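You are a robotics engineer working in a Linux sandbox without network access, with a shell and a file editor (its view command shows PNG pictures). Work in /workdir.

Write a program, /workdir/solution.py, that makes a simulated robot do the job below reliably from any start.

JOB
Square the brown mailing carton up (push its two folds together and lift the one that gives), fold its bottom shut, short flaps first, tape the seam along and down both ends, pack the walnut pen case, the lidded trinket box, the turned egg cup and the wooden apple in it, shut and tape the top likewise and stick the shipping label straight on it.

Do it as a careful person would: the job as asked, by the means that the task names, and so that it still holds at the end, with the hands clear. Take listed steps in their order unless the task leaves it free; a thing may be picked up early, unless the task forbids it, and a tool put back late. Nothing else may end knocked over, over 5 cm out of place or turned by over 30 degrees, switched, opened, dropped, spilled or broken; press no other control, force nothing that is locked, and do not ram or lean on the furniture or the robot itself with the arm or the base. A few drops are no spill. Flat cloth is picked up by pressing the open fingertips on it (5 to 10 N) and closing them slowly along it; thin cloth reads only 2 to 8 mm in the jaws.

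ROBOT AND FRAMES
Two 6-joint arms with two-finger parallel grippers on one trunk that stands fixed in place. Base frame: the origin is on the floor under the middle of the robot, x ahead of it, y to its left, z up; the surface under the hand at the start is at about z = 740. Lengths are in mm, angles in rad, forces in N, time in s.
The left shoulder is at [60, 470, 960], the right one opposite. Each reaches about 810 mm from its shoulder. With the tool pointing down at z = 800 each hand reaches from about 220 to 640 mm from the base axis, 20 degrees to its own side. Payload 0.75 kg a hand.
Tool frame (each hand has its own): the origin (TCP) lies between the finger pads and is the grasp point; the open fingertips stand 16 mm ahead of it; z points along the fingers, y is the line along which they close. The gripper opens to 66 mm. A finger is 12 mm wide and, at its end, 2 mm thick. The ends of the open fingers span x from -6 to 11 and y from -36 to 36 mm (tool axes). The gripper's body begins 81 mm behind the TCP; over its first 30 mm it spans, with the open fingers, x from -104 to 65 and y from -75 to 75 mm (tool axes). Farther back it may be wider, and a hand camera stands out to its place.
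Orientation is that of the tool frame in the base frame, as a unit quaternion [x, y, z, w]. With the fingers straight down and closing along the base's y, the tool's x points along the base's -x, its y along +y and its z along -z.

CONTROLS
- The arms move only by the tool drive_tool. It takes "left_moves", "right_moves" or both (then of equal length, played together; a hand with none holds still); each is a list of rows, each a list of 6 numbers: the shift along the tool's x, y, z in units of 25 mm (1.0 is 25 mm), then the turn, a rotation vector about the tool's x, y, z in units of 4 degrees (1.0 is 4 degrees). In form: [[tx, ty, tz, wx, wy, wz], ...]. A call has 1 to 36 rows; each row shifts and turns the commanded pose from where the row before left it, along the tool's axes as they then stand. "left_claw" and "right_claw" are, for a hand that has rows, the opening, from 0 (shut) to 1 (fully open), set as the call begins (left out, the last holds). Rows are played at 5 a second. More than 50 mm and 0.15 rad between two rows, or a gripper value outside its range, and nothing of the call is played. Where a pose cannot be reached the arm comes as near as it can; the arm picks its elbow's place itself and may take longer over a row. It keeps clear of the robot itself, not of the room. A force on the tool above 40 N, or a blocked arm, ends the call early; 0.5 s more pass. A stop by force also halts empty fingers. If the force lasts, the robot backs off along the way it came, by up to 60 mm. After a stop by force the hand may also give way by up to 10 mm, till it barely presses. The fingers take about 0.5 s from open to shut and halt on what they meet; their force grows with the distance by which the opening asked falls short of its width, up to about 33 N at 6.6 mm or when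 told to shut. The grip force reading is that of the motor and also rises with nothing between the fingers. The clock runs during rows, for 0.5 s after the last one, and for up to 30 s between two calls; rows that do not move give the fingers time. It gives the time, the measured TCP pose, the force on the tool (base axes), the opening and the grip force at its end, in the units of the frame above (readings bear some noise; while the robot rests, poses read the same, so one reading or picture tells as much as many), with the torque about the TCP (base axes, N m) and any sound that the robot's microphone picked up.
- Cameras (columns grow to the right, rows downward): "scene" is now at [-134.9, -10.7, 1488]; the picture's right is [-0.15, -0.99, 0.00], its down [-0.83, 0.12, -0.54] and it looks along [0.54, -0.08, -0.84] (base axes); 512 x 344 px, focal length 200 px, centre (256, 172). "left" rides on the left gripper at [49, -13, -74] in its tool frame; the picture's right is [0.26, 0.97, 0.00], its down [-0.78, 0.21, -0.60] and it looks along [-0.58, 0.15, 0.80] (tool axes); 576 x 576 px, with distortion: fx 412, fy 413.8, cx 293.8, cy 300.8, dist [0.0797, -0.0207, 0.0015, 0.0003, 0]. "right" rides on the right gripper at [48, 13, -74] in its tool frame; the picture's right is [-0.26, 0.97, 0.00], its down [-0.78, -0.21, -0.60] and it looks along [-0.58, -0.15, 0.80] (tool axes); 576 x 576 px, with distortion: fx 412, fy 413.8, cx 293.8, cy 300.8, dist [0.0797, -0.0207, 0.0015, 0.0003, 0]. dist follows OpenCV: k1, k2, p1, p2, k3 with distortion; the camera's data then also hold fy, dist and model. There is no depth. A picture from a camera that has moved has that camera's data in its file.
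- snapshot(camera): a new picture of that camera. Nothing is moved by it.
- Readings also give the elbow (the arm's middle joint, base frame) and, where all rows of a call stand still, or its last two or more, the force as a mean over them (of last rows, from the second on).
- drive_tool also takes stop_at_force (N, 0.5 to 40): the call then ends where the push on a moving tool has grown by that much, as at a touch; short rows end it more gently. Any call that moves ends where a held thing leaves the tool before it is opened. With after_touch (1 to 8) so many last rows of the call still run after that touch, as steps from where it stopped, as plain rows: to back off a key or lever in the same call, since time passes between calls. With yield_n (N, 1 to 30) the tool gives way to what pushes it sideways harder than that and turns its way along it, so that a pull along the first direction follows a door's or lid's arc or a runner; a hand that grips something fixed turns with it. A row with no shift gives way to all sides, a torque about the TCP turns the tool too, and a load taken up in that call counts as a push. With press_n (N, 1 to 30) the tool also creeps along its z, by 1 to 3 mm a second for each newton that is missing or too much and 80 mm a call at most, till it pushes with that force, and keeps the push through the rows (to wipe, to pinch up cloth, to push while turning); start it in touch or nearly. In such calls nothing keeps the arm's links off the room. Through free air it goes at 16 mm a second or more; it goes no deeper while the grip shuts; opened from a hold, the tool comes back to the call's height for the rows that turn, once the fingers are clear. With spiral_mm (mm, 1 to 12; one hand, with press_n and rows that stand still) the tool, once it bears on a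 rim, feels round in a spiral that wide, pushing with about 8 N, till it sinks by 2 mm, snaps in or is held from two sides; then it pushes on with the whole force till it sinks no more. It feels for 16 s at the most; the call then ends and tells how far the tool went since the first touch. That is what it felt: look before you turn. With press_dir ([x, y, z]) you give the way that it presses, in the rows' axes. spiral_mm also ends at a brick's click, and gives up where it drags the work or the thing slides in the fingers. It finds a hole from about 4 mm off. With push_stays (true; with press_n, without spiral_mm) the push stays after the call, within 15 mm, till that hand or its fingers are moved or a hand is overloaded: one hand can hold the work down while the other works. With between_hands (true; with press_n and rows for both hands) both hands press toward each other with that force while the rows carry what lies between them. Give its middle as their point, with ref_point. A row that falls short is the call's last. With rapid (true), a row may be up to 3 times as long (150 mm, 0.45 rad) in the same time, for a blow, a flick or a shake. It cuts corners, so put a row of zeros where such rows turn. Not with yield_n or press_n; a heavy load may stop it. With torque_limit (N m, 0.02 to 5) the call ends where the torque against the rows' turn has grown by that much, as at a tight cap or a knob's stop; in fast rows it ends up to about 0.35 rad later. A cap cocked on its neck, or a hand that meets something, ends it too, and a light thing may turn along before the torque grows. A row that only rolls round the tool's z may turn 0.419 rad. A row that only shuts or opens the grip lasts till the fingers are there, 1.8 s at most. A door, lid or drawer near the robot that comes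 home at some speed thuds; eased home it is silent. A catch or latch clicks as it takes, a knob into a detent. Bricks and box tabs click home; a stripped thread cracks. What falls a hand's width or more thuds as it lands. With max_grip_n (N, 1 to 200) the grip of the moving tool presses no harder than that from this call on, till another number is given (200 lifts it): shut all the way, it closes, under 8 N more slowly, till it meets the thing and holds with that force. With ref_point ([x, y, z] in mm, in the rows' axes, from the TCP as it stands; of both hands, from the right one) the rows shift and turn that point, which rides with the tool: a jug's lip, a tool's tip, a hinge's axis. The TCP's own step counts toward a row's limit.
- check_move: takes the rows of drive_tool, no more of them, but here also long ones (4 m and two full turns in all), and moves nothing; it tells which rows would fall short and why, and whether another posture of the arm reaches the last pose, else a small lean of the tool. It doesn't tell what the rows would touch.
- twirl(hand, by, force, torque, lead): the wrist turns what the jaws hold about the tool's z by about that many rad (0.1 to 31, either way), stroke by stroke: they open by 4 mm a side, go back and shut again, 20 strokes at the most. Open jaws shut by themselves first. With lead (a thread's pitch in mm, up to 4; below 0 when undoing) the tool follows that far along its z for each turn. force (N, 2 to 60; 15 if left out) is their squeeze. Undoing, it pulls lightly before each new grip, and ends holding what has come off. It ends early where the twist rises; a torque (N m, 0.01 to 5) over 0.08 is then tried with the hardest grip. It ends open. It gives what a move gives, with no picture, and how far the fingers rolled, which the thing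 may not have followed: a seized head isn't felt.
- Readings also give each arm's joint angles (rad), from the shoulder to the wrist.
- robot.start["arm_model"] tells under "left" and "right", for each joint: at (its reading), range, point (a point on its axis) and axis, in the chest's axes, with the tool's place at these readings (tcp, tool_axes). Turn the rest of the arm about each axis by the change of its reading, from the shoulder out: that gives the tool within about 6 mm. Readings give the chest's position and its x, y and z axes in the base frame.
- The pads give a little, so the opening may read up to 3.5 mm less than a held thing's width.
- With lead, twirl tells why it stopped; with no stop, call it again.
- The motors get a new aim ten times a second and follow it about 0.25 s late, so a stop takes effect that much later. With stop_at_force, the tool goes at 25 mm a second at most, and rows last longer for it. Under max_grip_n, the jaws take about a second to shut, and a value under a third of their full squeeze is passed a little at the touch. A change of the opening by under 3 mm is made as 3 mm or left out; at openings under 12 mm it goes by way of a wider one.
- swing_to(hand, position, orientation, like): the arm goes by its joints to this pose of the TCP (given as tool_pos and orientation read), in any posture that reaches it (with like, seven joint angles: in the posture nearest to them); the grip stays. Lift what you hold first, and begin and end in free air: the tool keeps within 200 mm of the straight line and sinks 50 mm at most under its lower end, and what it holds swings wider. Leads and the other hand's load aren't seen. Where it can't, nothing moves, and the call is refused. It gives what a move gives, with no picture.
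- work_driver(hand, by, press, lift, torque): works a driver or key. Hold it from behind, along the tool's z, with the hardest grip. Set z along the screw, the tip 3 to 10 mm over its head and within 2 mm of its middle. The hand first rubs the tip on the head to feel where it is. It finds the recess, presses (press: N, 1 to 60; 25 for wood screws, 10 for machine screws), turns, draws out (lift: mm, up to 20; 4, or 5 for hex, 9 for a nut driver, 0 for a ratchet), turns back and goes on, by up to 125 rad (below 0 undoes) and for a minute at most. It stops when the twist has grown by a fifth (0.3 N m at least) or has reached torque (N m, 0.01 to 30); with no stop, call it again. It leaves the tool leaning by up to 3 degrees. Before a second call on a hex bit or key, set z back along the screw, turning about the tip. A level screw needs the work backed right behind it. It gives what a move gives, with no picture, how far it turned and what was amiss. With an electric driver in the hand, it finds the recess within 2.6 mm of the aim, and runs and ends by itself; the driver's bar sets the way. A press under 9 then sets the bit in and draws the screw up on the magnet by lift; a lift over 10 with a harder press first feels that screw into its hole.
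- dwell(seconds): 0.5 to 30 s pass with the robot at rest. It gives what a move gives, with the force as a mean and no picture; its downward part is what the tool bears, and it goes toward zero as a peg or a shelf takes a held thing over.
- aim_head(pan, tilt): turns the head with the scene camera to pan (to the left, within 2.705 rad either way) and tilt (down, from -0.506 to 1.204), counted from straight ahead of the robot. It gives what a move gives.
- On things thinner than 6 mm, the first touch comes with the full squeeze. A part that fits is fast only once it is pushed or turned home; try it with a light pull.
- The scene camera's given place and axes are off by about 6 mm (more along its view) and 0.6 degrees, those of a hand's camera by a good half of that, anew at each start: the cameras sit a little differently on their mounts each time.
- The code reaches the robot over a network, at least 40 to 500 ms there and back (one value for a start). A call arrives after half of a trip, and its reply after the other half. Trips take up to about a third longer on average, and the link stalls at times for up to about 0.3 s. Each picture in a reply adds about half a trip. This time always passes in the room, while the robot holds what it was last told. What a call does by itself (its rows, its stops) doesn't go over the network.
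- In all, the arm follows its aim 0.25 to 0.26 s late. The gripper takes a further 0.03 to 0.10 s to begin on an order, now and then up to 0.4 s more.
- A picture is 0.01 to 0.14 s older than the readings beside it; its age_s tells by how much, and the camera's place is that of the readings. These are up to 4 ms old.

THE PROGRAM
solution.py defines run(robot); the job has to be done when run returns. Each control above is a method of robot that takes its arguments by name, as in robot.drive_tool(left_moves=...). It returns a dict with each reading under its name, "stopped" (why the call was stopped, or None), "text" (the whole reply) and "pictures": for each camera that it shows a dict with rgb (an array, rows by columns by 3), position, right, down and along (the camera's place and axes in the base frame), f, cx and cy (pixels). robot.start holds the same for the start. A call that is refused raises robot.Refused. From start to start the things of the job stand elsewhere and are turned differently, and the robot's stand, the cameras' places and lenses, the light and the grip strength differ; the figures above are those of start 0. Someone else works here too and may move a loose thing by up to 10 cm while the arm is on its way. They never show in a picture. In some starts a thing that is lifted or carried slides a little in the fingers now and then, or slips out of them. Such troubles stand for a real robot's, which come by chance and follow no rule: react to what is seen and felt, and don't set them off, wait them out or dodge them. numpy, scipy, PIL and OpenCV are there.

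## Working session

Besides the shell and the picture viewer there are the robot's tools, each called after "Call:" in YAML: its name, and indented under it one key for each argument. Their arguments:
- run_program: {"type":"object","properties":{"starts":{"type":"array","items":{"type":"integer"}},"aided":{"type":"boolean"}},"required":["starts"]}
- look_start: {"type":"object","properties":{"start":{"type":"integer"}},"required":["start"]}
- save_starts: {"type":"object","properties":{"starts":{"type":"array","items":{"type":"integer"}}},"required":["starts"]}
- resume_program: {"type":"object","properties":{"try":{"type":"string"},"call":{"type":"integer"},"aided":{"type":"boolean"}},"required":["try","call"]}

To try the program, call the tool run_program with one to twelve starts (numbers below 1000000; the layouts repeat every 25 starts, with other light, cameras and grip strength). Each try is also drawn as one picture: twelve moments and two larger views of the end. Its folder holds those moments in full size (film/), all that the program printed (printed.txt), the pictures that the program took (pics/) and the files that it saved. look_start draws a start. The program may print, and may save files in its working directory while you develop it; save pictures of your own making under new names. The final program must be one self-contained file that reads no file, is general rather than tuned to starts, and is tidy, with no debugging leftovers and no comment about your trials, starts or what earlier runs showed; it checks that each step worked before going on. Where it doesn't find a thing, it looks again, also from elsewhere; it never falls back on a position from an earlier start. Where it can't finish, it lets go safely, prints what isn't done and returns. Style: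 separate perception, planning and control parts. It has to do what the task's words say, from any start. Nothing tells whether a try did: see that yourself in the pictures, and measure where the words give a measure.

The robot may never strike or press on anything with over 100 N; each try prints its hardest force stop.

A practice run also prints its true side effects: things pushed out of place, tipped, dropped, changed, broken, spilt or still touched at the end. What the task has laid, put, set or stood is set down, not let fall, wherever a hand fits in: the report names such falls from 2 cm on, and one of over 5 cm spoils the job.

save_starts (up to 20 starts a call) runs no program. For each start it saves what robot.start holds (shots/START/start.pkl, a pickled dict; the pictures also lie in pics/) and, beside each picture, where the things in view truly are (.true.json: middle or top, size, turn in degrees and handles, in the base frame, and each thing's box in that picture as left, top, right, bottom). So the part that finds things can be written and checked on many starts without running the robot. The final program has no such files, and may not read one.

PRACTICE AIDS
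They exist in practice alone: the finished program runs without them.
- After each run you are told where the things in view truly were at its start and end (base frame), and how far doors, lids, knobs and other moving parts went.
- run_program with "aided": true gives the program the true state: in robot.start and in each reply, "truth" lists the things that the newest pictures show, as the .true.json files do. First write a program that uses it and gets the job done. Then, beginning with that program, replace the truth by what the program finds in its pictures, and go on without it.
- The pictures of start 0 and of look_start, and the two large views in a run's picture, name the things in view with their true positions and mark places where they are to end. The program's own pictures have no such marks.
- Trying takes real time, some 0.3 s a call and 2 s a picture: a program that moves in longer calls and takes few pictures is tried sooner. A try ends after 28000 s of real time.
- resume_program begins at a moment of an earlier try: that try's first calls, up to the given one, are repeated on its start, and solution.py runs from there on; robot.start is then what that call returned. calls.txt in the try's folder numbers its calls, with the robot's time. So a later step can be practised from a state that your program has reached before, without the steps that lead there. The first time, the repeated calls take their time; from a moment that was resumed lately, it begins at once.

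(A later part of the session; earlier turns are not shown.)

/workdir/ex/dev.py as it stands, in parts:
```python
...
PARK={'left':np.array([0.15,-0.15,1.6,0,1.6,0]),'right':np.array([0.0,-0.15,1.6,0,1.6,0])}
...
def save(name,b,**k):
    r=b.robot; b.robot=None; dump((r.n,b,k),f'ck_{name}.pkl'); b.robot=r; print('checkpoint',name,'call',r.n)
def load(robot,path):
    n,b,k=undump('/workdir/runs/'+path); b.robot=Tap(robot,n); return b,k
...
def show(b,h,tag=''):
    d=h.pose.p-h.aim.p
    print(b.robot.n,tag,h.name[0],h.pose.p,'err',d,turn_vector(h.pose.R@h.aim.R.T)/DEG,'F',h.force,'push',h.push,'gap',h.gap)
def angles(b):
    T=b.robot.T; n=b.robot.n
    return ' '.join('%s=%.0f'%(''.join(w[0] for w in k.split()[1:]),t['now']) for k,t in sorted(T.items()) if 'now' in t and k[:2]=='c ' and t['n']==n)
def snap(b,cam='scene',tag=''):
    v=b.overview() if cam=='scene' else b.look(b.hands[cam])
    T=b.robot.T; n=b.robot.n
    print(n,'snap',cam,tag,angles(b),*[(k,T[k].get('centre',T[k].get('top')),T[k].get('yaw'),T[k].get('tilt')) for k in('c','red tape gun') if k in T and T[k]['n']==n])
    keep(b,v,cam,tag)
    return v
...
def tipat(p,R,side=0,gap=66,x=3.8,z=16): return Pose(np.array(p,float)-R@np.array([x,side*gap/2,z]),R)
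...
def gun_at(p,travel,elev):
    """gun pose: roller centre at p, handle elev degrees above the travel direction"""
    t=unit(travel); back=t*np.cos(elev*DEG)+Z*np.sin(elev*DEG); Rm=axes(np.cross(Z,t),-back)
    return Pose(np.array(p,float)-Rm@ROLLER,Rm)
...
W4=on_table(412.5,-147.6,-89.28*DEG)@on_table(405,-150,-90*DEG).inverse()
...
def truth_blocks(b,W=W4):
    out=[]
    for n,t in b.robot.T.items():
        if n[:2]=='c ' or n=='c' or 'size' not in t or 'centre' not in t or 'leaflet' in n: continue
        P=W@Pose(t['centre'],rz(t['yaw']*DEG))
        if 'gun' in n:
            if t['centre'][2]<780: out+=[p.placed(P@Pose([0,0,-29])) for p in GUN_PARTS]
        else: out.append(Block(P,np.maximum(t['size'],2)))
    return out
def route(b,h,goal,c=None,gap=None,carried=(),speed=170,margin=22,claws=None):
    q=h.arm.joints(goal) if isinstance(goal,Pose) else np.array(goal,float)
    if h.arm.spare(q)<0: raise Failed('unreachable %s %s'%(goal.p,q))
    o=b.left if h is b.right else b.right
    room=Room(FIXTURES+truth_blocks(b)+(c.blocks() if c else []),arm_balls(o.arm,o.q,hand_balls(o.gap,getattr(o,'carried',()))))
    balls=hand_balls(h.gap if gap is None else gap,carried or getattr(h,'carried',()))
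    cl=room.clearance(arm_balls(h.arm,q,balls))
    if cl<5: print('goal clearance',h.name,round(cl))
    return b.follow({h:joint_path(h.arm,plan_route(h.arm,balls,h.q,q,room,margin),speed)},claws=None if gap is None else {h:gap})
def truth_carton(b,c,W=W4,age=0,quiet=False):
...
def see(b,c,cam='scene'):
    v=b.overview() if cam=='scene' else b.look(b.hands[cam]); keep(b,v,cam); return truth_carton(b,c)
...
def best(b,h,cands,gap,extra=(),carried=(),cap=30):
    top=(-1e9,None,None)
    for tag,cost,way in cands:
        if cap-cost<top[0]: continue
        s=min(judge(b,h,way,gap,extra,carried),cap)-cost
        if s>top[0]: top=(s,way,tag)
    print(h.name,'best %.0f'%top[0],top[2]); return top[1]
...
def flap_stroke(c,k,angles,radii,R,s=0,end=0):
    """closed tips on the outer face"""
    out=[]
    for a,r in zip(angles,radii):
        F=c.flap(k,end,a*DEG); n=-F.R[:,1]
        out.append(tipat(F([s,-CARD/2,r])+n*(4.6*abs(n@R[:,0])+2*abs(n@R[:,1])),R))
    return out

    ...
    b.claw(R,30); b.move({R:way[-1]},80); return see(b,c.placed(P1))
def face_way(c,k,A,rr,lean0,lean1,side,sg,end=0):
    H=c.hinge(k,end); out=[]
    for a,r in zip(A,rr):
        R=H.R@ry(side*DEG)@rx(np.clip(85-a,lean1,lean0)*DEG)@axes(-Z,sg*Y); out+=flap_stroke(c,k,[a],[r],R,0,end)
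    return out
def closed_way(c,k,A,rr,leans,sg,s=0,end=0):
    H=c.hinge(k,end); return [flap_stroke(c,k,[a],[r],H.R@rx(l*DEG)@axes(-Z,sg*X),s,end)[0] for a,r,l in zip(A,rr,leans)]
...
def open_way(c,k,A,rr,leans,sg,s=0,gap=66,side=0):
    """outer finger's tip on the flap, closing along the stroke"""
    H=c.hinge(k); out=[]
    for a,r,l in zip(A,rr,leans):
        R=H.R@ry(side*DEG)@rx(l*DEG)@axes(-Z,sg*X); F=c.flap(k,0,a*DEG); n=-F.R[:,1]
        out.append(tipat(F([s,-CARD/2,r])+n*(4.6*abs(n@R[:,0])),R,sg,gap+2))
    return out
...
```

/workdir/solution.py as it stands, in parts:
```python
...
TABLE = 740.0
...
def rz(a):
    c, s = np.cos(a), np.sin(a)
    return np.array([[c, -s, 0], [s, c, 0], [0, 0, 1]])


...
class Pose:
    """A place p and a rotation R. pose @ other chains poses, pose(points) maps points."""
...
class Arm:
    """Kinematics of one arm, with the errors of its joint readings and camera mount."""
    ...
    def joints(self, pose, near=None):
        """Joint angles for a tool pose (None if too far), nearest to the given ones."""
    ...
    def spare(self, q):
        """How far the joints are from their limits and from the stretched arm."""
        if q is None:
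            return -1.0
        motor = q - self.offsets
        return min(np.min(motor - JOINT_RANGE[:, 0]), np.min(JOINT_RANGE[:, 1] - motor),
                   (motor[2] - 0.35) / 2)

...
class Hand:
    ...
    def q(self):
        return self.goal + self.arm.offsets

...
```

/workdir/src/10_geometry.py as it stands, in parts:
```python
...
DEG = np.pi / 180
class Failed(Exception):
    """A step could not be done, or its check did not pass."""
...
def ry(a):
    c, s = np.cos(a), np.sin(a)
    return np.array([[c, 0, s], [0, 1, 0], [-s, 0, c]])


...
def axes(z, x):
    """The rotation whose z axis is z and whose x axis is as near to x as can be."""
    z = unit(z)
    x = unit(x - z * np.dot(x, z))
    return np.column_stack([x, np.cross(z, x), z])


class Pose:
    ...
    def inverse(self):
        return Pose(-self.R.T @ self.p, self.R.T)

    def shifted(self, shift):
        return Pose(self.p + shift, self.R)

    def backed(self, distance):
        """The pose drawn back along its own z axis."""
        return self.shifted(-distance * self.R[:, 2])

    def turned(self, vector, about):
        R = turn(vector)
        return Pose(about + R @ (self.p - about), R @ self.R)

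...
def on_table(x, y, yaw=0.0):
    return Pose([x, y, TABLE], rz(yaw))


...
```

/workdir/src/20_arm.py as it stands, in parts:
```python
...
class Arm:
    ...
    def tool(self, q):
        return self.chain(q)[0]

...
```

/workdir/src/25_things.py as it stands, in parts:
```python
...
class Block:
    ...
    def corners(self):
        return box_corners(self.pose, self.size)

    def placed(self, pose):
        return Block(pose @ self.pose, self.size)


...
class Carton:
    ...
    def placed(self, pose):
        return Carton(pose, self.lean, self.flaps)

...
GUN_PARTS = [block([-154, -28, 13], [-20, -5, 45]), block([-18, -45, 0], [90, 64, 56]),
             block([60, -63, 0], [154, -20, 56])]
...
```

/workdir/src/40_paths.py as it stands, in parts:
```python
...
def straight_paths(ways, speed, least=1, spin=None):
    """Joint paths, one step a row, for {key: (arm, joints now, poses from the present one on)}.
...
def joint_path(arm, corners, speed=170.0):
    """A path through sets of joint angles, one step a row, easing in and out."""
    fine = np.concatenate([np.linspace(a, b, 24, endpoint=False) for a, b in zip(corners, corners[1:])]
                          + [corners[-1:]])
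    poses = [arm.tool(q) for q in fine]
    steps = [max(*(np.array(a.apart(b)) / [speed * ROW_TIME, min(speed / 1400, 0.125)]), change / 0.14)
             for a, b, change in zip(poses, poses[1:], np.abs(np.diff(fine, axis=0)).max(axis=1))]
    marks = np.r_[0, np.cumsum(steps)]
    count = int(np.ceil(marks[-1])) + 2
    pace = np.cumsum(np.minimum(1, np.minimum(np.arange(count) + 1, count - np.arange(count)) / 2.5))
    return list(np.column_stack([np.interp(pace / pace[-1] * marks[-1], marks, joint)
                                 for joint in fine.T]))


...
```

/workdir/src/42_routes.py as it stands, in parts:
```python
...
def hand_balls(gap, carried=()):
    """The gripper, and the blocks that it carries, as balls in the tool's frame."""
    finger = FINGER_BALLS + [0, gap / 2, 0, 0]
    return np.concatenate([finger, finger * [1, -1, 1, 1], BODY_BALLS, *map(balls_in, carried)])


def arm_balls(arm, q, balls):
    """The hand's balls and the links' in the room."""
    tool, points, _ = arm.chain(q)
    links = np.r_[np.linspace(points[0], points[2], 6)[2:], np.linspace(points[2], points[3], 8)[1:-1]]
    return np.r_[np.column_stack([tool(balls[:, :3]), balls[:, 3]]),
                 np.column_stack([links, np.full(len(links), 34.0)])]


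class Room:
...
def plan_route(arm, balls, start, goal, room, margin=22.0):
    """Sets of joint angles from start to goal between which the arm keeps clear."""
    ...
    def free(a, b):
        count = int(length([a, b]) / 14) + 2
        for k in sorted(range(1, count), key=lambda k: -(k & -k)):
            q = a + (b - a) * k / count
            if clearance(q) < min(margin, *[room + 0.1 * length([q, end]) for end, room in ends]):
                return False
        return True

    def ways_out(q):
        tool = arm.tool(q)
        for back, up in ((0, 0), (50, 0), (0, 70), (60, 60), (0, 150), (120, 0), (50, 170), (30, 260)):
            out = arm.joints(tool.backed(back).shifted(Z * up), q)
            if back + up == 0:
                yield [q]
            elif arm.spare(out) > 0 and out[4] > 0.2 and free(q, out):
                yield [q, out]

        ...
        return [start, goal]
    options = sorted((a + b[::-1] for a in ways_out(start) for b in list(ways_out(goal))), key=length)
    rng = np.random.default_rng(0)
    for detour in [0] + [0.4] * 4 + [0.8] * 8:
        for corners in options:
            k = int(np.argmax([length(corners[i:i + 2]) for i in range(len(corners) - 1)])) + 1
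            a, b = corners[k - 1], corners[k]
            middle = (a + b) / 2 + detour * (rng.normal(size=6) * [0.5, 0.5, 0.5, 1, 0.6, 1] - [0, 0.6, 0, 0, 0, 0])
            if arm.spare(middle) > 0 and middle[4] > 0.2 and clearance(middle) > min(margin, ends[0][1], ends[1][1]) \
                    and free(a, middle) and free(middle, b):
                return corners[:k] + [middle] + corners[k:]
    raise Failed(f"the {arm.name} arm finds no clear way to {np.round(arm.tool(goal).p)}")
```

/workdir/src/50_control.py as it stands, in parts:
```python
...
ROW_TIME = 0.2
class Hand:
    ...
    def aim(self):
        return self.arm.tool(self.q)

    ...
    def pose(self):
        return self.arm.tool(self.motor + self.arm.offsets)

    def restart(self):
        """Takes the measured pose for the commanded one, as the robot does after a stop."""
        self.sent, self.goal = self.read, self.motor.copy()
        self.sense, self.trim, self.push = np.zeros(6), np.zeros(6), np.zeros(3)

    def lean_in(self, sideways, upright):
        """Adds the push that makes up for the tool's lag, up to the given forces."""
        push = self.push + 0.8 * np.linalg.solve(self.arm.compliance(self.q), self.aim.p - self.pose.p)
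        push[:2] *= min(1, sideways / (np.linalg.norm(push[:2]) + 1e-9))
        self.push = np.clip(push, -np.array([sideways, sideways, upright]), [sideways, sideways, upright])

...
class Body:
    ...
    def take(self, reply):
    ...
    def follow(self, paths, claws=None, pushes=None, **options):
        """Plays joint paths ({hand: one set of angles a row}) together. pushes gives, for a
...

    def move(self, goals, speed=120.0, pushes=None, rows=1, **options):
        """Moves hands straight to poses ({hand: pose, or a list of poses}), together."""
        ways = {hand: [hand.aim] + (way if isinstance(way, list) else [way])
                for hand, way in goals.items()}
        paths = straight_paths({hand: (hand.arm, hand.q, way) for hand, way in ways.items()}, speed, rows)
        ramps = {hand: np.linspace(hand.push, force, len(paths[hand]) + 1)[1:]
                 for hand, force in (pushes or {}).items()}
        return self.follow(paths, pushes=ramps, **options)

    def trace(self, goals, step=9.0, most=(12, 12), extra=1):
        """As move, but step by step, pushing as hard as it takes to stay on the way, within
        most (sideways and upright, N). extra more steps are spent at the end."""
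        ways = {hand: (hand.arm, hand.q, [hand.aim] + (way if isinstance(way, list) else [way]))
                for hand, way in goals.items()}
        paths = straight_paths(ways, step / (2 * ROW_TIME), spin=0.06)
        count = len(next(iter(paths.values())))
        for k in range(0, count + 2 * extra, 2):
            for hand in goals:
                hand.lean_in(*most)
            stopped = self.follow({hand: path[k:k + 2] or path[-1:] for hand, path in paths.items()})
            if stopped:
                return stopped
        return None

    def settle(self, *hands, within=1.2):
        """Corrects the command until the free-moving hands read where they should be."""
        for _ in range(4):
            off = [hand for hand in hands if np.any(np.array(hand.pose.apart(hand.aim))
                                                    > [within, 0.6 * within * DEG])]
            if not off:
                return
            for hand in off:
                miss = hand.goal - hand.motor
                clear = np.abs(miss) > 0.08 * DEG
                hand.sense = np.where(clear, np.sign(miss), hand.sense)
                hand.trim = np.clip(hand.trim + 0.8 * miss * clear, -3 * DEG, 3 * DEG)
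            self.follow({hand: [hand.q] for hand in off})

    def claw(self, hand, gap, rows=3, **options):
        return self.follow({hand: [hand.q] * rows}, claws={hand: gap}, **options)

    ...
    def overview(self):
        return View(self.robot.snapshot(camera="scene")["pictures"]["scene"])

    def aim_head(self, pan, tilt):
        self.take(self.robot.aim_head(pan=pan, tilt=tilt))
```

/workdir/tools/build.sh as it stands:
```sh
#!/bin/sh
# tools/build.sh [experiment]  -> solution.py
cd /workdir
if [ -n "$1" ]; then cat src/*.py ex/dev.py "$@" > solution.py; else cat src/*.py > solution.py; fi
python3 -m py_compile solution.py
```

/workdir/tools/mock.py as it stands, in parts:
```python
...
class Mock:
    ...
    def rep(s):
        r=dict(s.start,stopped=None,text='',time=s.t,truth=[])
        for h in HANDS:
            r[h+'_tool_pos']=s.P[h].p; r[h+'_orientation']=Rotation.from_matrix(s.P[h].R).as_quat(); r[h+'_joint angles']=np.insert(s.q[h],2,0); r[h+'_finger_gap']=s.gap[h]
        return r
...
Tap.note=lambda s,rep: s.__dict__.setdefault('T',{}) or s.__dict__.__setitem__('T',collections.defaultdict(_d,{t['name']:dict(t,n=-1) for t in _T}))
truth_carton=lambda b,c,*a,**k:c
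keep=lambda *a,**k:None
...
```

```bash
cd /workdir && python3 - <<'E'
s=open('ex/dev.py').read()
s=s.replace("def face_way(c,k,A,rr,lean0,lean1,side,sg,end=0):","def face_way(c,k,A,rr,lean0,lean1,side,sg,s=0,end=0):").replace("out+=flap_stroke(c,k,[a],[r],R,0,end)","out+=flap_stroke(c,k,[a],[r],R,s,end)")
s+='''
def apart(b):
    A,C=[arm_balls(h.arm,h.q,hand_balls(h.gap,getattr(h,'carried',()))) for h in (b.left,b.right)]
    return np.min(np.linalg.norm(A[:,None,:3]-C[:,:3],axis=2)-A[:,3:]-C[:,3])
def tapes(b): return [{k:v for k,v in t.items() if k not in('box','n')} for n,t in b.robot.T.items() if 'tape' in n and 'gun' not in n]
'''
open('ex/dev.py','w').write(s)
E
cat > ex/e20.py <<'E'
def run(robot):
    b,k=load(robot,'041_start4/ck_pinched.pkl'); c=k['c']; L,R=b.left,b.right
    A=[-14,-5,5,20,40,55,70,82,92]; rr=[55]*5+[54,53,52,52]
    WR=best(b,R,((sg,0,face_way(c,0,A,rr,36,10,0,sg,50)) for sg in (1,-1)),24)
    route(b,R,WR[0],c,gap=24)
    b.trace({R:WR[1:],L:[L.aim]*8},8,most=(12,9)); c=see(b,c)
    b.move({L:L.aim},rows=3,pushes={L:0*Z}); b.claw(L,16); b.move({L:L.aim.backed(45)},60); c=see(b,c)
    a=c.flaps[0,2]/DEG; A=np.linspace(min(a,40)-10,91,7); rr=[50]*7
    WL=best(b,L,[(1,0,open_way(c,2,A,rr,np.clip(85-A,0,45),1,72,40,15))],40)
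    route(b,L,WL[0],c,gap=40); b.trace({L:WL[1:],R:[R.aim]*6},8,most=(10,12)); show(b,L); print(apart(b)); c=see(b,c)
    b.move({R:[R.aim.shifted(10*Z),R.aim.shifted(80*Z)]},pushes={R:0*Z}); c=see(b,c); show(b,L); snap(b,'left'); save('closed',b,c=c)
    G=W4@on_table(434,-526,10*DEG); grip=tipat([-40,-17,13],axes(-Z,-X)); P=G@grip
    def gun(): b.overview(); t=b.robot.T['red tape gun']; print(b.robot.n,'gun',R.pose.inverse()(W4(t['centre']))-grip.inverse()([0,0,29]),R.gap,tapes(b))
    route(b,R,P.backed(90),c,gap=50); b.move({R:P.backed(30)}); b.settle(R); b.move({R:P},40); b.settle(R); b.claw(R,0,5); gun()
    R.load=(4.0,grip.inverse()([25,0,29])); R.carried=[p.placed(grip.inverse()) for p in GUN_PARTS]
    up=lambda a: P.turned(G.R[:,1]*a*DEG,G([150,0,0]))
    b.move({R:[up(15),up(30).shifted(30*Z)]},60); gun()
    t=-c.pose.R[:,0]; T=lambda x,z,e: gun_at(c.pose([x,0,z]),t,e)@grip
    route(b,R,T(108.4+12+25,30,95),c); gun(); snap(b,'left'); save('gun',b,c=c,grip=grip)
E
tools/build.sh ex/e20.py && python3 tools/mock.py
```

```text
right best 30 -1
left best 30 1
4.533427590659514
checkpoint closed call 190
203 gun [ -8.4  -2.5 -11. ] 3 []
205 gun [-18.8   0.9 106.1] 3 []
207 gun [-247.4  202.2 -231.8] 3 []
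checkpoint gun call 208
mock ok, time 61.20000000000002
```

Call:
resume_program:
  try: "041_start4"
  call: 153
  aided: true

```text
start 4: the program ran to its end; ended at 351 s after 52 calls; force stops 0; side effects: order carton back bottom is still touched; tape gun is still touched; picture: runs/042_start4/film.png
truly, at the start (base frame, mm): brown mailing carton middle [405.0, -150.0, 742.0], turned -90.0 degrees; walnut pen case middle [667.0, -227.0, 753.0], turned -71.0 degrees; brown mailing carton inside top [360.0, -150.0, 813.0], turned -90.0 degrees; lidded trinket box middle [514.0, 12.0, 761.0], turned -66.0 degrees; turned egg cup middle [420.0, 12.0, 761.0], turned 89.0 degrees; wooden apple middle [360.0, 170.0, 760.0], turned -154.0 degrees; shipping label middle [598.0, 80.0, 815.0], turned -90.0 degrees; brown mailing carton front bottom flap middle [319.0, -150.0, 742.0], turned to 0.0 degrees (shut 90.0, open 0.0); brown mailing carton back bottom flap middle [319.0, -290.0, 751.0], turned to 0.0 degrees (shut 90.0, open 0.0); brown mailing carton back wall middle [405.0, -290.0, 751.0], turned to 178.0 degrees (shut 90.0, open 0.0); brown mailing carton left bottom flap middle [323.0, -115.0, 748.0], turned to 0.0 degrees (shut 90.0, open 0.0); brown mailing carton left wall middle [405.0, -115.0, 748.0], turned to 2.0 degrees (shut 90.0, open 0.0); brown mailing carton front top flap middle [491.0, -150.0, 742.0], turned to 0.0 degrees (shut 90.0, open 0.0); brown mailing carton back top flap middle [491.0, -290.0, 751.0], turned to 0.0 degrees (shut 90.0, open 0.0); brown mailing carton left top flap middle [487.0, -115.0, 748.0], turned to 0.0 degrees (shut 90.0, open 0.0); red tape gun middle [434.0, -526.0, 769.0],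 turned 10.0 degrees
truly, at the end (base frame, mm): brown mailing carton middle [342.0, -96.0, 862.0], turned -12.0 degrees; walnut pen case middle [667.0, -227.0, 753.0], turned -71.0 degrees; brown mailing carton inside top [357.0, -26.0, 907.0], turned -12.0 degrees; wooden apple middle [360.0, 170.0, 760.0], turned -154.0 degrees; shipping label middle [598.0, 80.0, 815.0], turned -90.0 degrees; brown mailing carton left bottom flap middle [290.0, -13.0, 909.0], turned to 89.7 degrees (shut 90.0, open 0.0); red tape gun middle [563.0, -69.0, 1028.0], turned 167.0 degrees; brown mailing carton left wall middle [255.0, -4.0, 861.0], turned to 87.3 degrees (shut 90.0, open 0.0); brown mailing carton back bottom flap middle [370.0, 8.0, 913.0], turned to 90.0 degrees (shut 90.0, open 0.0); brown mailing carton front bottom flap middle [342.0, -92.0, 948.0], turned to 5.3 degrees (shut 90.0, open 0.0); brown mailing carton back wall middle [378.0, 43.0, 862.0], turned to 92.7 degrees (shut 90.0, open 0.0); brown mailing carton right bottom flap middle [430.0, -40.0, 909.0], turned to 89.7 degrees (shut 90.0, open 0.0); brown mailing carton left top flap middle [257.0, -4.0, 779.0], turned to 1.2 degrees (shut 90.0, open 0.0); brown mailing carton right wall middle [464.0, -49.0, 863.0], turned to 87.3 degrees (shut 90.0, open 0.0); brown mailing carton right top flap middle [465.0, -49.0, 780.0], turned to 0.0 degrees (shut 90.0, open 0.0); label feeder middle [631.0, 80.0, 777.0], turned -90.0 degrees
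truly, parts that move: brown mailing carton front bottom flap turns from 90 (shut) to 0 (open) degrees: 0 at the start, 0 to 16.5 on the way, 5.3 at the end; brown mailing carton back bottom flap turns from 90 (shut) to 0 (open) degrees: 0 at the start, 0 to 90 on the way, 90 at the end; brown mailing carton back wall turns from 90 (shut) to 0 (open) degrees: 178 at the start, 91.4 to 178 on the way, 92.7 at the end; brown mailing carton left bottom flap turns from 90 (shut) to 0 (open) degrees: 0 at the start, 0 to 98.7 on the way, 89.7 at the end; brown mailing carton left wall turns from 90 (shut) to 0 (open) degrees: 2 at the start, 2 to 88.6 on the way, 87.3 at the end; brown mailing carton front top flap turns from 90 (shut) to 0 (open) degrees: 0 at the start, -2.8 to 3 on the way, 1.2 at the end; brown mailing carton back top flap turns from 90 (shut) to 0 (open) degrees: 0 at the start, -0.1 to 3.9 on the way, -0.1 at the end; brown mailing carton left top flap turns from 90 (shut) to 0 (open) degrees: 0 at the start, 0 to 1.3 on the way, 1.2 at the end
right best 30 -1
170 carton [392.  -53.9 861.2] x [ 88.6 -46.3   0.1] z [ -0.1   0.  100. ] lean 87.7 [[16, 89, 65, 87], [-3, 0, 3, 1]] miss 0.6 11
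174 carton [365.7 -20.4 862.1] x [ 97.5 -22.1   0.1] z [ -0.3  -0.7 100. ] lean 88.0 [[5, 88, 50, 85], [0, 0, 1, 1]] miss 0.7 12
left best 30 1
186  l [296.7  -5.6 931.2] err [-0.7 -0.7  0.3] [ 0.3  0.2 -0.2] F [-1.6  3.6  4.4] push [ -1.8   1.3 -10.3] gap 39.5
13.043260532600605
187 carton [365.1 -23.9 862.6] x [ 98.1 -19.3   1.1] z [ -1.1   0.3 100. ] lean 87.2 [[5, 90, 90, 90], [1, 0, 0, 1]] miss 0.6 10
189 carton [365.1 -24.1 862.5] x [ 98.1 -19.3   1. ] z [ -0.9   0.3 100. ] lean 87.2 [[5, 90, 90, 90], [1, 0, 0, 1]] miss 0.6 10
189  l [296.8  -5.7 931.1] err [-0.6 -0.8  0.2] [ 0.3  0.2 -0.2] F [-0.8  2.9  5.4] push [ -1.8   1.3 -10.3] gap 39.5
190 snap left  bbf=90 btf=-0 bw=93 fbf=5 ftf=1 lbf=90 ltf=1 lw=87 rbf=90 rtf=0 rw=87 ('c', [341.0, -95.0, 863.0], -12.0, 90)
checkpoint closed call 190
200 gun [-0.5  0.5 -0.3] 21.7 []
202 gun [ 0.7  0.4 -0.2] 21.7 []
204 gun [ 0.4  0.3 -0. ] 21.7 []
205 snap left  bbf=90 btf=-0 bw=93 fbf=5 ftf=1 lbf=90 ltf=1 lw=87 rbf=90 rw=87 ('c', [342.0, -96.0, 862.0], -12.0, 90) ('red tape gun', [563.0, -69.0, 1028.0], 167.0, 90)
checkpoint gun call 205
```

```bash
cd /workdir
python3 - <<'E'
s=open('src/50_control.py').read()
a=s.index("    def trace("); z=s.index("    def settle(")
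s=s[:a]+'''    def trace(self, goals, step=9.0, most=(12, 12), extra=1, gaps=None):
        """As move, but step by step, pushing as hard as it takes to stay on the way, within
        most (sideways and upright, N). extra more steps are spent at the end. gaps gives a
        hand's openings along the way."""
        ways = {hand: (hand.arm, hand.q, [hand.aim] + (way if isinstance(way, list) else [way]))
                for hand, way in goals.items()}
        paths = straight_paths(ways, step / (2 * ROW_TIME), spin=0.06)
        count = len(next(iter(paths.values())))
        for k in range(0, count + 2 * extra, 2):
            for hand in goals:
                hand.lean_in(*most)
            claws = {hand: np.interp((k + 2) / count, np.linspace(0, 1, len(each)), each)
                     for hand, each in (gaps or {}).items()}
            stopped = self.follow({hand: path[k:k + 2] or path[-1:] for hand, path in paths.items()}, claws)
            if stopped:
                return stopped
        return None

'''+s[z:]
open('src/50_control.py','w').write(s)
E
cat > ex/e21.py <<'E'
def run(robot):
    b,k=load(robot,'041_start4/ck_pinched.pkl'); c=k['c']; L,R=b.left,b.right
    A=[-14,-5,5,20,40,55,70,82,92]; rr=[55]*5+[54,53,52,52]
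    WR=best(b,R,((sg,0,face_way(c,0,A,rr,36,10,0,sg,-55)) for sg in (1,-1)),24)
    route(b,R,WR[0],c,gap=24)
    b.trace({R:WR[1:],L:[L.aim]*8},8,most=(12,9)); print(apart(b)); c=see(b,c)
    b.move({L:L.aim},rows=3,pushes={L:0*Z}); b.claw(L,16); b.move({L:L.aim.backed(45)},60)
    b.move({R:WR[-2:3:-1]+[WR[4].backed(110)]},pushes={R:0*Z}); c=see(b,c)
    if min(c.flaps[0])<36*DEG: return
    route(b,R,PARK['right'],c)
    Rm=c.pose.R@ry(-15*DEG)@axes(-Z,-X); A=np.array([30,45,60,75,90])*DEG
    W=[tipat(c.pose([-72,0,50.5+55*np.cos(a)+1.7+(a<.6)*18]),Rm) for a in A]
    route(b,L,W[0],c,gap=66); b.move({L:W[1]},50); b.trace({L:W[2:]},7,most=(6,16),gaps={L:[66,50,38,34]},extra=2); show(b,L); c=see(b,c)
    snap(b,'left'); save('closed',b,c=c)
    G=W4@on_table(434,-526,10*DEG); grip=tipat([-40,-17,13],axes(-Z,-X)); P=G@grip
    def gun(): b.overview(); t=b.robot.T['red tape gun']; print(b.robot.n,'gun',R.pose.inverse()(W4(t['centre']))-grip.inverse()([0,0,29]),R.gap,tapes(b))
    route(b,R,P.backed(90),c,gap=50); b.move({R:P.backed(30)}); b.settle(R); b.move({R:P},40); b.settle(R); b.claw(R,0,5)
    R.load=(4.0,grip.inverse()([25,0,29])); R.carried=[p.placed(grip.inverse()) for p in GUN_PARTS]
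    up=lambda a: P.turned(G.R[:,1]*a*DEG,G([150,0,0]))
    b.move({R:[up(15),up(30).shifted(30*Z)]},60)
    t=-c.pose.R[:,0]; T=lambda x,z,e: gun_at(c.pose([x,0,z]),t,e)@grip
    route(b,R,T(108.4+12+15,0,100),c); b.settle(R); gun(); snap(b,'right'); save('gun',b,c=c,grip=grip)
    b.move({R:T(120,0,100)},20); b.move({R:T(120,0,100)},rows=4,pushes={R:5*t}); show(b,R); c2=see(b,c); snap(b,'right')
    b.move({R:T(120,50,100)},25); show(b,R); see(b,c); gun()
    b.move({R:[T(108.4+12*np.cos(a),52+12*np.sin(a),95) for a in (.5,1,1.57)]},20,pushes={R:-6*Z}); show(b,R)
    b.move({R:T(20,64,90)},30); show(b,R); see(b,c); gun(); snap(b,'left'); snap(b,'right'); save('half',b,c=c,grip=grip)
E
tools/build.sh ex/e21.py && sed -i 's/^truth_carton=lambda b,c,\*a,\*\*k:c/def truth_carton(b,c,*a,**k): c=c.placed(c.pose); c.flaps[0]=np.maximum(c.flaps[0],0.7*(c.flaps[0].max()>1)); return c/' tools/mock.py && python3 tools/mock.py
```

```text
right best 30 1
28.025578435602107
checkpoint closed call 189
208 gun [-190.2  216.9 -227.5] 3 []
checkpoint gun call 209
216 gun [-245.   241.8 -249.8] 3 []Traceback (most recent call last):
  File "/workdir/tools/mock.py", line 54, in <module>
    m=Mock(); run(m); print('mock ok, time',m.t)
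              ~~~^^^
  File "<string>", line 1239, in run
  File "<string>", line 903, in move
  File "<string>", line 627, in straight_paths
Failed: the right arm can't pass [ 410. -149. 1102.]
```

```bash
cd /workdir && cat > tmp/t1.py <<'E'
exec(open('/workdir/solution.py').read())
a=Arm('right'); grip=tipat([-40,-17,13],axes(-Z,-X))
for cx,cy,yaw in ((362,-80,-45),(370,-80,-30),(380,-70,-15)):
  c=Pose([cx,cy,TABLE+121.5],rz(yaw*DEG)); t=-c.R[:,0]; q=None; print(yaw)
  for x,z,e in ((120,0,100),(120,50,100),(108,64,90),(0,64,80),(0,64,50),(-108,64,45),(-120,50,30),(-120,0,30),(-120,0,0)):
    P=gun_at(c([x,0,z]),t,e)@grip; q=a.joints(P,q); print(' ',x,z,e,P.p.round(),P.backed(200).p.round(),np.round(q,2).tolist(),round(a.spare(q),2))
E
python3 tmp/t1.py
```

```text
-45
  120 0 100 [ 492. -210. 1031.] [ 351. -352. 1031.] [0.39, 0.16, 2.22, 2.61, 0.88, 0.53] 0.44
  120 50 100 [ 492. -210. 1081.] [ 351. -352. 1081.] [0.39, 0.04, 2.16, 2.52, 0.73, 0.66] 0.53
  108 64 90 [ 462. -180. 1103.] [ 321. -322. 1103.] [0.52, -0.05, 2.18, 2.66, 0.61, 0.4] 0.39
  0 64 80 [ 364.  -82. 1106.] [ 222. -223. 1106.] [0.99, -0.07, 2.19, 0.38, -0.58, 2.65] 0.41
  0 64 50 [ 299.  -17. 1083.] [ 158. -159. 1083.] [1.27, 0.07, 2.11, 0.74, -0.76, 1.86] 0.88
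  -108 64 45 [ 214.   68. 1075.] [  72.  -73. 1075.] [1.54, 0.28, 1.84, 1.06, -0.9, 1.51] 0.74
  -120 50 30 [ 180.  102. 1030.] [  39.  -40. 1030.] [1.62, 0.46, 1.73, 1.09, -0.99, 1.29] 0.69
  -120 0 30 [180. 102. 980.] [ 39. -40. 980.] [1.62, 0.56, 1.75, 1.02, -1.05, 1.42] 0.66
  -120 0 0 [151. 131. 895.] [ 10. -11. 895.] [1.68, 0.83, 1.58, 1.03, -1.14, 0.96] 0.39
-30
  120 0 100 [ 529. -172. 1031.] [ 429. -345. 1031.] [0.33, 0.35, 1.91, 2.2, 0.95, 0.85] 0.78
  120 50 100 [ 529. -172. 1081.] [ 429. -345. 1081.] [0.33, 0.25, 1.86, 2.1, 0.87, 1.01] 0.76
  108 64 90 [ 493. -151. 1103.] [ 393. -324. 1103.] [0.41, 0.14, 1.94, 2.15, 0.79, 0.82] 0.79
  0 64 80 [ 372.  -81. 1106.] [ 272. -254. 1106.] [0.79, -0.04, 2.16, 2.68, 0.6, 0.22] 0.37
  0 64 50 [ 293.  -36. 1083.] [ 193. -209. 1083.] [1.1, -0.03, 2.23, 0.09, -0.64, 2.37] 0.68
  -108 64 45 [ 188.   25. 1075.] [  88. -148. 1075.] [1.48, 0.08, 2.14, 0.66, -0.76, 1.84] 0.89
  -120 50 30 [ 147.   49. 1030.] [  47. -125. 1030.] [1.61, 0.24, 2.1, 0.74, -0.91, 1.59] 0.87
  -120 0 30 [147.  49. 980.] [  47. -125.  980.] [1.61, 0.37, 2.12, 0.67, -1.03, 1.71] 0.8
  -120 0 0 [112.  69. 895.] [  12. -104.  895.] [1.7, 0.66, 2.01, 0.71, -1.2, 1.26] 0.57
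-15
  120 0 100 [ 558. -118. 1031.] [ 506. -311. 1031.] [0.34, 0.57, 1.52, 1.9, 1.05, 1.14] 0.58
  120 50 100 [ 558. -118. 1081.] [ 506. -311. 1081.] [0.34, 0.5, 1.46, 1.83, 1.02, 1.28] 0.56
  108 64 90 [ 517. -107. 1103.] [ 465. -300. 1103.] [0.4, 0.36, 1.6, 1.86, 0.97, 1.08] 0.63
  0 64 80 [ 382.  -71. 1106.] [ 330. -264. 1106.] [0.65, 0.07, 2.02, 2.14, 0.81, 0.64] 0.84
  0 64 50 [ 295.  -47. 1083.] [ 243. -240. 1083.] [0.9, -0.03, 2.23, 2.51, 0.74, -0.2] 0.54
  -108 64 45 [ 177.  -16. 1075.] [ 126. -209. 1075.] [1.32, -0.08, 2.33, -3.12, 0.68, -0.8] -0.06
  -120 50 30 [ 132.   -3. 1030.] [  80. -197. 1030.] [1.5, 0.06, 2.37, -2.89, 0.87, -1.21] 0.16
  -120 0 30 [132.  -3. 980.] [  80. -197.  980.] [1.5, 0.22, 2.4, -2.92, 1.06, -1.15] 0.13
  -120 0 0 [ 92.   7. 895.] [  41. -186.  895.] [1.64, 0.55, 2.33, -2.8, 1.32, -1.66] 0.25
```

```bash
cd /workdir && python3 - <<'E'
import cv2,glob
f=sorted(glob.glob('runs/042_start4/film/*'))[-1]; im=cv2.imread(f); print(im.shape); cv2.imwrite('tmp/m.png',im)
E
```

```text
(400, 640, 3)
```

View /workdir/tmp/m.png

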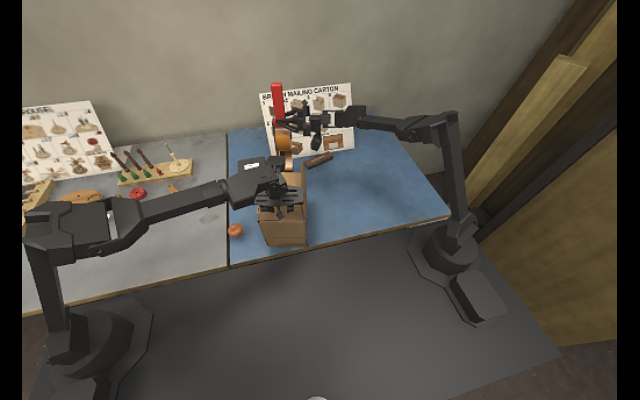

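```bash
cd /workdir && cat > tmp/t1.py <<'E'
exec(open('/workdir/solution.py').read())
import glob
a=Arm('right')
for n in range(25):
    d=json.load(open(glob.glob(f'/workdir/shots/{n}/pics/*scene.true.json')[0])); T={t['name']:t for v in d.values() if isinstance(v,list) for t in v}
    g=T.get('red tape gun')
    if not g: print(n,'none'); continue
    G=on_table(*g['centre'][:2],g['yaw']*DEG); q=a.joints(G@tipat([-40,-17,13],axes(-Z,X)))
    print(n,g['centre'][:2],g['yaw'],None if q is None else np.round(q[[0,2,5]],2).tolist(),end=' | ')
grip=tipat([-40,-17,13],axes(-Z,X))
c=Pose([362,-80,TABLE+121.5],rz(-45*DEG)); t=-c.R[:,0]; q=np.array([0,0,2,0,-.5,0]); print()
for x,z,e in ((135,0,100),(120,50,100),(108,64,90),(50,64,85),(0,64,80),(0,64,50),(-108,64,45),(-120,50,30),(-120,0,30),(-120,0,0)):
    P=gun_at(c([x,0,z]),t,e)@grip; q=a.joints(P,q); print(' ',x,z,e,P.p.round(),np.round(q,2).tolist(),round(a.spare(q),2))
E
python3 tmp/t1.py
```

```text
0 none
1 [477.0, -533.0] -2.0 [-0.21, 1.98, 2.97] | 2 none
3 none
4 [434.0, -526.0] 10.0 [-0.24, 2.13, 2.73] | 5 [382.0, -587.0] 12.0 [-0.47, 2.24, 2.46] | 6 [434.0, -526.0] 10.0 [-0.24, 2.13, 2.73] | 7 none
8 none
9 none
10 [454.0, -483.0] 19.0 [-0.12, 2.06, 2.69] | 11 [482.0, -658.0] 11.0 [-0.51, 1.72, 2.44] | 12 none
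13 [470.0, -467.0] 10.0 [-0.06, 2.02, 2.91] | 14 none
15 none
16 none
17 none
18 none
19 [474.0, -378.0] 14.0 [0.17, 1.98, 3.07] | 20 none
21 [522.0, -499.0] 9.0 [-0.12, 1.79, 2.86] | 22 [411.0, -436.0] 21.0 [0.01, 2.24, 2.78] | 23 [434.0, -484.0] 6.0 [-0.11, 2.17, 2.93] | 24 none

  135 0 100 [ 504. -222. 1038.] [0.34, 0.16, 2.19, -0.6, -0.87, 0.59] 0.92
  120 50 100 [ 493. -211. 1088.] [0.38, 0.03, 2.15, -0.64, -0.71, 0.69] 0.9
  108 64 90 [ 462. -180. 1111.] [0.52, -0.06, 2.16, -0.5, -0.59, 0.42] 0.91
  50 64 85 [ 410. -128. 1113.] [0.77, -0.1, 2.2, -0.04, -0.53, -0.06] 0.91
  0 64 80 [ 363.  -81. 1114.] [0.99, -0.08, 2.17, 0.4, -0.56, -0.52] 0.91
  0 64 50 [ 296.  -14. 1089.] [1.28, 0.06, 2.09, 0.77, -0.75, -1.32] 0.87
  -108 64 45 [ 210.   72. 1080.] [1.55, 0.28, 1.81, 1.09, -0.9, -1.66] 0.73
  -120 50 30 [ 176.  106. 1033.] [1.63, 0.46, 1.7, 1.11, -0.99, -1.88] 0.68
  -120 0 30 [176. 106. 983.] [1.63, 0.56, 1.73, 1.04, -1.05, -1.75] 0.66
  -120 0 0 [146. 136. 895.] [1.69, 0.84, 1.55, 1.05, -1.14, -2.2] 0.38
```

```bash
cd /workdir && python3 - <<'E'
s=open('src/42_routes.py').read()
s=s.replace("out[4] > 0.2 and free(q, out)","out[4] * np.sign(q[4]) > 0.2 and free(q, out)").replace("middle[4] > 0.2 and clearance","abs(middle[4]) > 0.2 and clearance")
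open('src/42_routes.py','w').write(s)
s=open('src/50_control.py').read()
s=s.replace('''    def move(self, goals,''','''    def travel(self, hand, corners, speed=170.0, gap=None):
        """Goes through sets of joint angles. Rows can't lead through a straight wrist, so a
        leg that does is made by the joints."""
        first = 0
        for k in range(1, len(corners) + 1):
            if k == len(corners) or corners[k][4] * corners[k - 1][4] < 0:
                path = joint_path(hand.arm, corners[first:k], speed) if k > first + 1 else [corners[first]]
                if self.follow({hand: path}, None if gap is None else {hand: gap}):
                    raise Failed(f"the {hand.name} arm was stopped on its way")
                first = k
                if k < len(corners):
                    self.swing(hand, corners[k])

    def swing(self, hand, q):
        goal = q - hand.arm.offsets
        target = hand.arm.tool(goal)
        self.take(self.robot.swing_to(
            hand=hand.name, position=target.p.tolist(), like=np.insert(goal, 2, 0.0).tolist(),
            orientation=Rotation.from_matrix(target.R).as_quat().tolist()))
        sense = np.sign(goal - hand.goal)
        hand.restart()
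        if self.reply["stopped"] or np.max(np.abs(hand.motor - goal)) > 0.2:
            raise Failed(f"the {hand.name} arm did not swing through")
        hand.sent, hand.goal, hand.sense = target, goal, sense

    def move(self, goals,''')
open('src/50_control.py','w').write(s)
s=open('ex/dev.py').read()
s=s.replace("def route(b,h,goal,c=None,gap=None,carried=(),speed=170,margin=22,claws=None):\n    q=h.arm.joints(goal) if","UP=np.array([0,0,2,0,-.6,0])\ndef route(b,h,goal,c=None,gap=None,carried=(),speed=170,margin=22,near=None):\n    q=h.arm.joints(goal,near) if")
s=s.replace("    return b.follow({h:joint_path(h.arm,plan_route(h.arm,balls,h.q,q,room,margin),speed)},claws=None if gap is None else {h:gap})","    return b.travel(h,plan_route(h.arm,balls,h.q,q,room,margin),speed,gap)")
s=s.replace("if n[:2]=='c ' or n=='c' or","if ('gun' in n and getattr(b.right,'carried',())) or n[:2]=='c ' or n=='c' or")
open('ex/dev.py','w').write(s)
s=open('tools/mock.py').read()
s=s.replace("    def aim_head(","    def swing_to(s,hand,position,orientation,like): s.q[hand]=np.delete(like,2); s.P[hand]=s.A[hand].tool(s.q[hand]); s.t+=3; return s.rep()\n    def aim_head(")
open('tools/mock.py','w').write(s)
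E
sed -i 's/grip=tipat(\[-40,-17,13\],axes(-Z,-X))/grip=tipat([-40,-17,13],axes(-Z,X))/; s/route(b,R,T(108.4+12+15,0,100),c);/route(b,R,T(108.4+12+15,0,100),c,near=UP);/' ex/e21.py; tools/build.sh ex/e21.py && python3 tools/mock.py
```

```text
right best 30 1
28.025578435602107
checkpoint closed call 189
210 gun [ 192.5 -214.3 -229.6] 3 []
checkpoint gun call 211
218 gun [ 244.8 -241.9 -250.8] 3 []
222 gun [ 299.9 -315.4 -231. ] 3 []
checkpoint half call 224
mock ok, time 87.00000000000003
```

Call:
resume_program:
  try: "041_start4"
  call: 153
  aided: true

```text
start 4: the program crashed; ended at 357 s after 48 calls; force stops 0; side effects: order carton front bottom is still touched; tape gun is still touched; order carton back bottom is still touched; picture: runs/043_start4/film.png
truly, at the start (base frame, mm): brown mailing carton middle [405.0, -150.0, 742.0], turned -90.0 degrees; walnut pen case middle [667.0, -227.0, 753.0], turned -71.0 degrees; brown mailing carton inside top [360.0, -150.0, 813.0], turned -90.0 degrees; lidded trinket box middle [514.0, 12.0, 761.0], turned -66.0 degrees; turned egg cup middle [420.0, 12.0, 761.0], turned 89.0 degrees; wooden apple middle [360.0, 170.0, 760.0], turned -154.0 degrees; shipping label middle [598.0, 80.0, 815.0], turned -90.0 degrees; brown mailing carton front bottom flap middle [319.0, -150.0, 742.0], turned to 0.0 degrees (shut 90.0, open 0.0); brown mailing carton back bottom flap middle [319.0, -290.0, 751.0], turned to 0.0 degrees (shut 90.0, open 0.0); brown mailing carton back wall middle [405.0, -290.0, 751.0], turned to 178.0 degrees (shut 90.0, open 0.0); brown mailing carton left bottom flap middle [323.0, -115.0, 748.0], turned to 0.0 degrees (shut 90.0, open 0.0); brown mailing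 carton left wall middle [405.0, -115.0, 748.0], turned to 2.0 degrees (shut 90.0, open 0.0); brown mailing carton front top flap middle [491.0, -150.0, 742.0], turned to 0.0 degrees (shut 90.0, open 0.0); brown mailing carton back top flap middle [491.0, -290.0, 751.0], turned to 0.0 degrees (shut 90.0, open 0.0); brown mailing carton left top flap middle [487.0, -115.0, 748.0], turned to 0.0 degrees (shut 90.0, open 0.0); red tape gun middle [434.0, -526.0, 769.0], turned 10.0 degrees
truly, at the end (base frame, mm): brown mailing carton middle [327.0, -123.0, 861.0], turned -47.0 degrees; walnut pen case middle [667.0, -227.0, 753.0], turned -71.0 degrees; brown mailing carton inside top [379.0, -74.0, 906.0], turned -47.0 degrees; wooden apple middle [360.0, 170.0, 760.0], turned -154.0 degrees; brown mailing carton left bottom flap middle [331.0, -22.0, 908.0], turned to 89.7 degrees (shut 90.0, open 0.0); red tape gun middle [468.0, -520.0, 869.0], turned 10.0 degrees; brown mailing carton front bottom flap middle [353.0, -99.0, 912.0], turned to 90.1 degrees (shut 90.0, open 0.0); brown mailing carton left wall middle [307.0, 4.0, 861.0], turned to 89.9 degrees (shut 90.0, open 0.0); brown mailing carton back bottom flap middle [416.0, -40.0, 940.0], turned to 38.2 degrees (shut 90.0, open 0.0); brown mailing carton back wall middle [432.0, -25.0, 861.0], turned to 90.1 degrees (shut 90.0, open 0.0); brown mailing carton right bottom flap middle [428.0, -126.0, 908.0], turned to 89.7 degrees (shut 90.0, open 0.0); brown mailing carton left top flap middle [307.0, 4.0, 779.0], turned to 1.3 degrees (shut 90.0, open 0.0); brown mailing carton front top flap middle [329.0, -121.0, 775.0], turned to 4.8 degrees (shut 90.0, open 0.0); brown mailing carton right wall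 middle [453.0, -152.0, 861.0], turned to 89.9 degrees (shut 90.0, open 0.0); brown mailing carton back top flap middle [432.0, -25.0, 775.0], turned to 0.0 degrees (shut 90.0, open 0.0); brown mailing carton right top flap middle [452.0, -152.0, 779.0], turned to 0.0 degrees (shut 90.0, open 0.0)
truly, parts that move: brown mailing carton front bottom flap turns from 90 (shut) to 0 (open) degrees: 0 at the start, 0 to 90.1 on the way, 90.1 at the end; brown mailing carton back bottom flap turns from 90 (shut) to 0 (open) degrees: 0 at the start, 0 to 72.6 on the way, 38.2 at the end; brown mailing carton back wall turns from 90 (shut) to 0 (open) degrees: 178 at the start, 87.8 to 178 on the way, 90.1 at the end; brown mailing carton left bottom flap turns from 90 (shut) to 0 (open) degrees: 0 at the start, 0 to 89.7 on the way, 89.7 at the end; brown mailing carton left wall turns from 90 (shut) to 0 (open) degrees: 2 at the start, 2 to 92.2 on the way, 89.9 at the end; brown mailing carton front top flap turns from 90 (shut) to 0 (open) degrees: 0 at the start, -0.2 to 4.8 on the way, 4.8 at the end; brown mailing carton back top flap turns from 90 (shut) to 0 (open) degrees: 0 at the start, 0 to 12 on the way, 0 at the end; brown mailing carton left top flap turns from 90 (shut) to 0 (open) degrees: 0 at the start, 0 to 1.3 on the way, 1.3 at the end
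right best 30 1
33.093978409232044
170 carton [370.4 -75.2 861.3] x [ 71.1 -70.3   0.1] z [ -0.2  -0.  100. ] lean 89.6 [[90, 90, 63, 90], [1, 0, 1, 1]] miss 0.7 11
175 carton [378.3 -78.9 861.3] x [ 71.1 -70.3  -0.1] z [ -0.   -0.2 100. ] lean 90.7 [[51, 87, 37, 86], [0, 0, 1, 1]] miss 0.7 11
187  l [327.4 -29.3 930.9] err [ 0.6 -1.2  0.9] [-0.2 -0.   0.2] F [-0.3 -0.2 11.9] push [ 0.5 -4.1 -8.8] gap 34.6
188 carton [386.1 -71.8 861.1] x [ 69.2 -72.2  -0.1] z [  0.1  -0.  100. ] lean 89.9 [[90, 90, 38, 90], [5, 0, 0, 1]] miss 0.6 11
189 snap left  bbf=38 btf=0 bw=90 fbf=90 ftf=5 lbf=90 ltf=1 lw=90 rbf=90 rw=90 ('c', [327.0, -123.0, 861.0], -47.0, 90)
checkpoint closed call 189
Traceback (most recent call last):
  File "solution.py", line 1261, in run
    route(b,R,T(108.4+12+15,0,100),c,near=UP); b.settle(R); gun(); snap(b,'right'); save('gun',b,c=c,grip=grip)
    ~~~~~^^^^^^^^^^^^^^^^^^^^^^^^^^^^^^^^^^^^
  File "solution.py", line 1086, in route
    return b.travel(h,plan_route(h.arm,balls,h.q,q,room,margin),speed,gap)
           ~~~~~~~~^^^^^^^^^^^^^^^^^^^^^^^^^^^^^^^^^^^^^^^^^^^^^^^^^^^^^^^
  File "solution.py", line 910, in travel
    self.swing(hand, corners[k])
    ~~~~~~~~~~^^^^^^^^^^^^^^^^^^
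  File "solution.py", line 915, in swing
    self.take(self.robot.swing_to(
              ~~~~~~~~~~~~~~~~~~~^
  File "solution.py", line 996, in f
    rep=getattr(s.r,k)(**a); s.n+=1; s.note(rep)
Refused: it found no way there; nothing moved
```

```bash
cd /workdir
python3 - <<'E'
s=open('src/50_control.py').read()
a=s.index("    def travel("); z=s.index("    def swing(")
s=s[:a]+'''    def travel(self, hand, corners, speed=170.0, gap=None):
        """Goes through sets of joint angles. Rows can't lead through a straight wrist, so that
        stretch is made by the joints."""
        legs = [[corners[0]]]
        for a, b in zip(corners, corners[1:]):
            if a[4] * b[4] < 0:
                before, after = np.clip((a[4] + np.sign(a[4]) * np.array([-0.2, 0.2])) / (a[4] - b[4]), 0, 1)
                legs[-1].append(a + (b - a) * before)
                legs.append([a + (b - a) * after])
            legs[-1].append(b)
        for leg in legs:
            if leg is not legs[0]:
                self.swing(hand, leg[0])
            if self.follow({hand: joint_path(hand.arm, leg, speed)}, None if gap is None else {hand: gap}):
                raise Failed(f"the {hand.name} arm was stopped on its way")

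'''+s[z:]
open('src/50_control.py','w').write(s)
s=open('src/40_paths.py').read()
s=s.replace("marks = np.r_[0, np.cumsum(steps)]\n    count","marks = np.r_[0, np.cumsum(np.add(steps, 1e-6))]\n    count")
open('src/40_paths.py','w').write(s)
s=open('ex/e21.py').read()
s=s.replace("    if min(c.flaps[0])<36*DEG: return\n    route(b,R,PARK['right'],c)\n","""    route(b,R,PARK['right'],c)
    a=min(c.flaps[0,2]/DEG,50); A=np.linspace(a-14,91,7)
    WL=best(b,L,[(sg,0,closed_way(c,2,A,[54]*7,np.clip(85-A,5,45),sg,60)) for sg in (1,-1)],0)
    route(b,L,WL[0],c,gap=0); b.trace({L:WL[1:]},9,most=(8,10)); b.move({L:WL[-2:1:-1]+[WL[2].backed(50)]},pushes={L:0*Z}); c=see(b,c)
""")
open('ex/e21.py','w').write(s)
E
tools/build.sh ex/e21.py && python3 tools/mock.py
```

```text
right best 30 1
28.025578435602107
left best 29 1
checkpoint closed call 201
222 gun [ 192.5 -214.3 -229.6] 3 []
checkpoint gun call 223
230 gun [ 244.8 -241.9 -250.8] 3 []
234 gun [ 299.9 -315.4 -231. ] 3 []
checkpoint half call 236
mock ok, time 105.30000000000003
```

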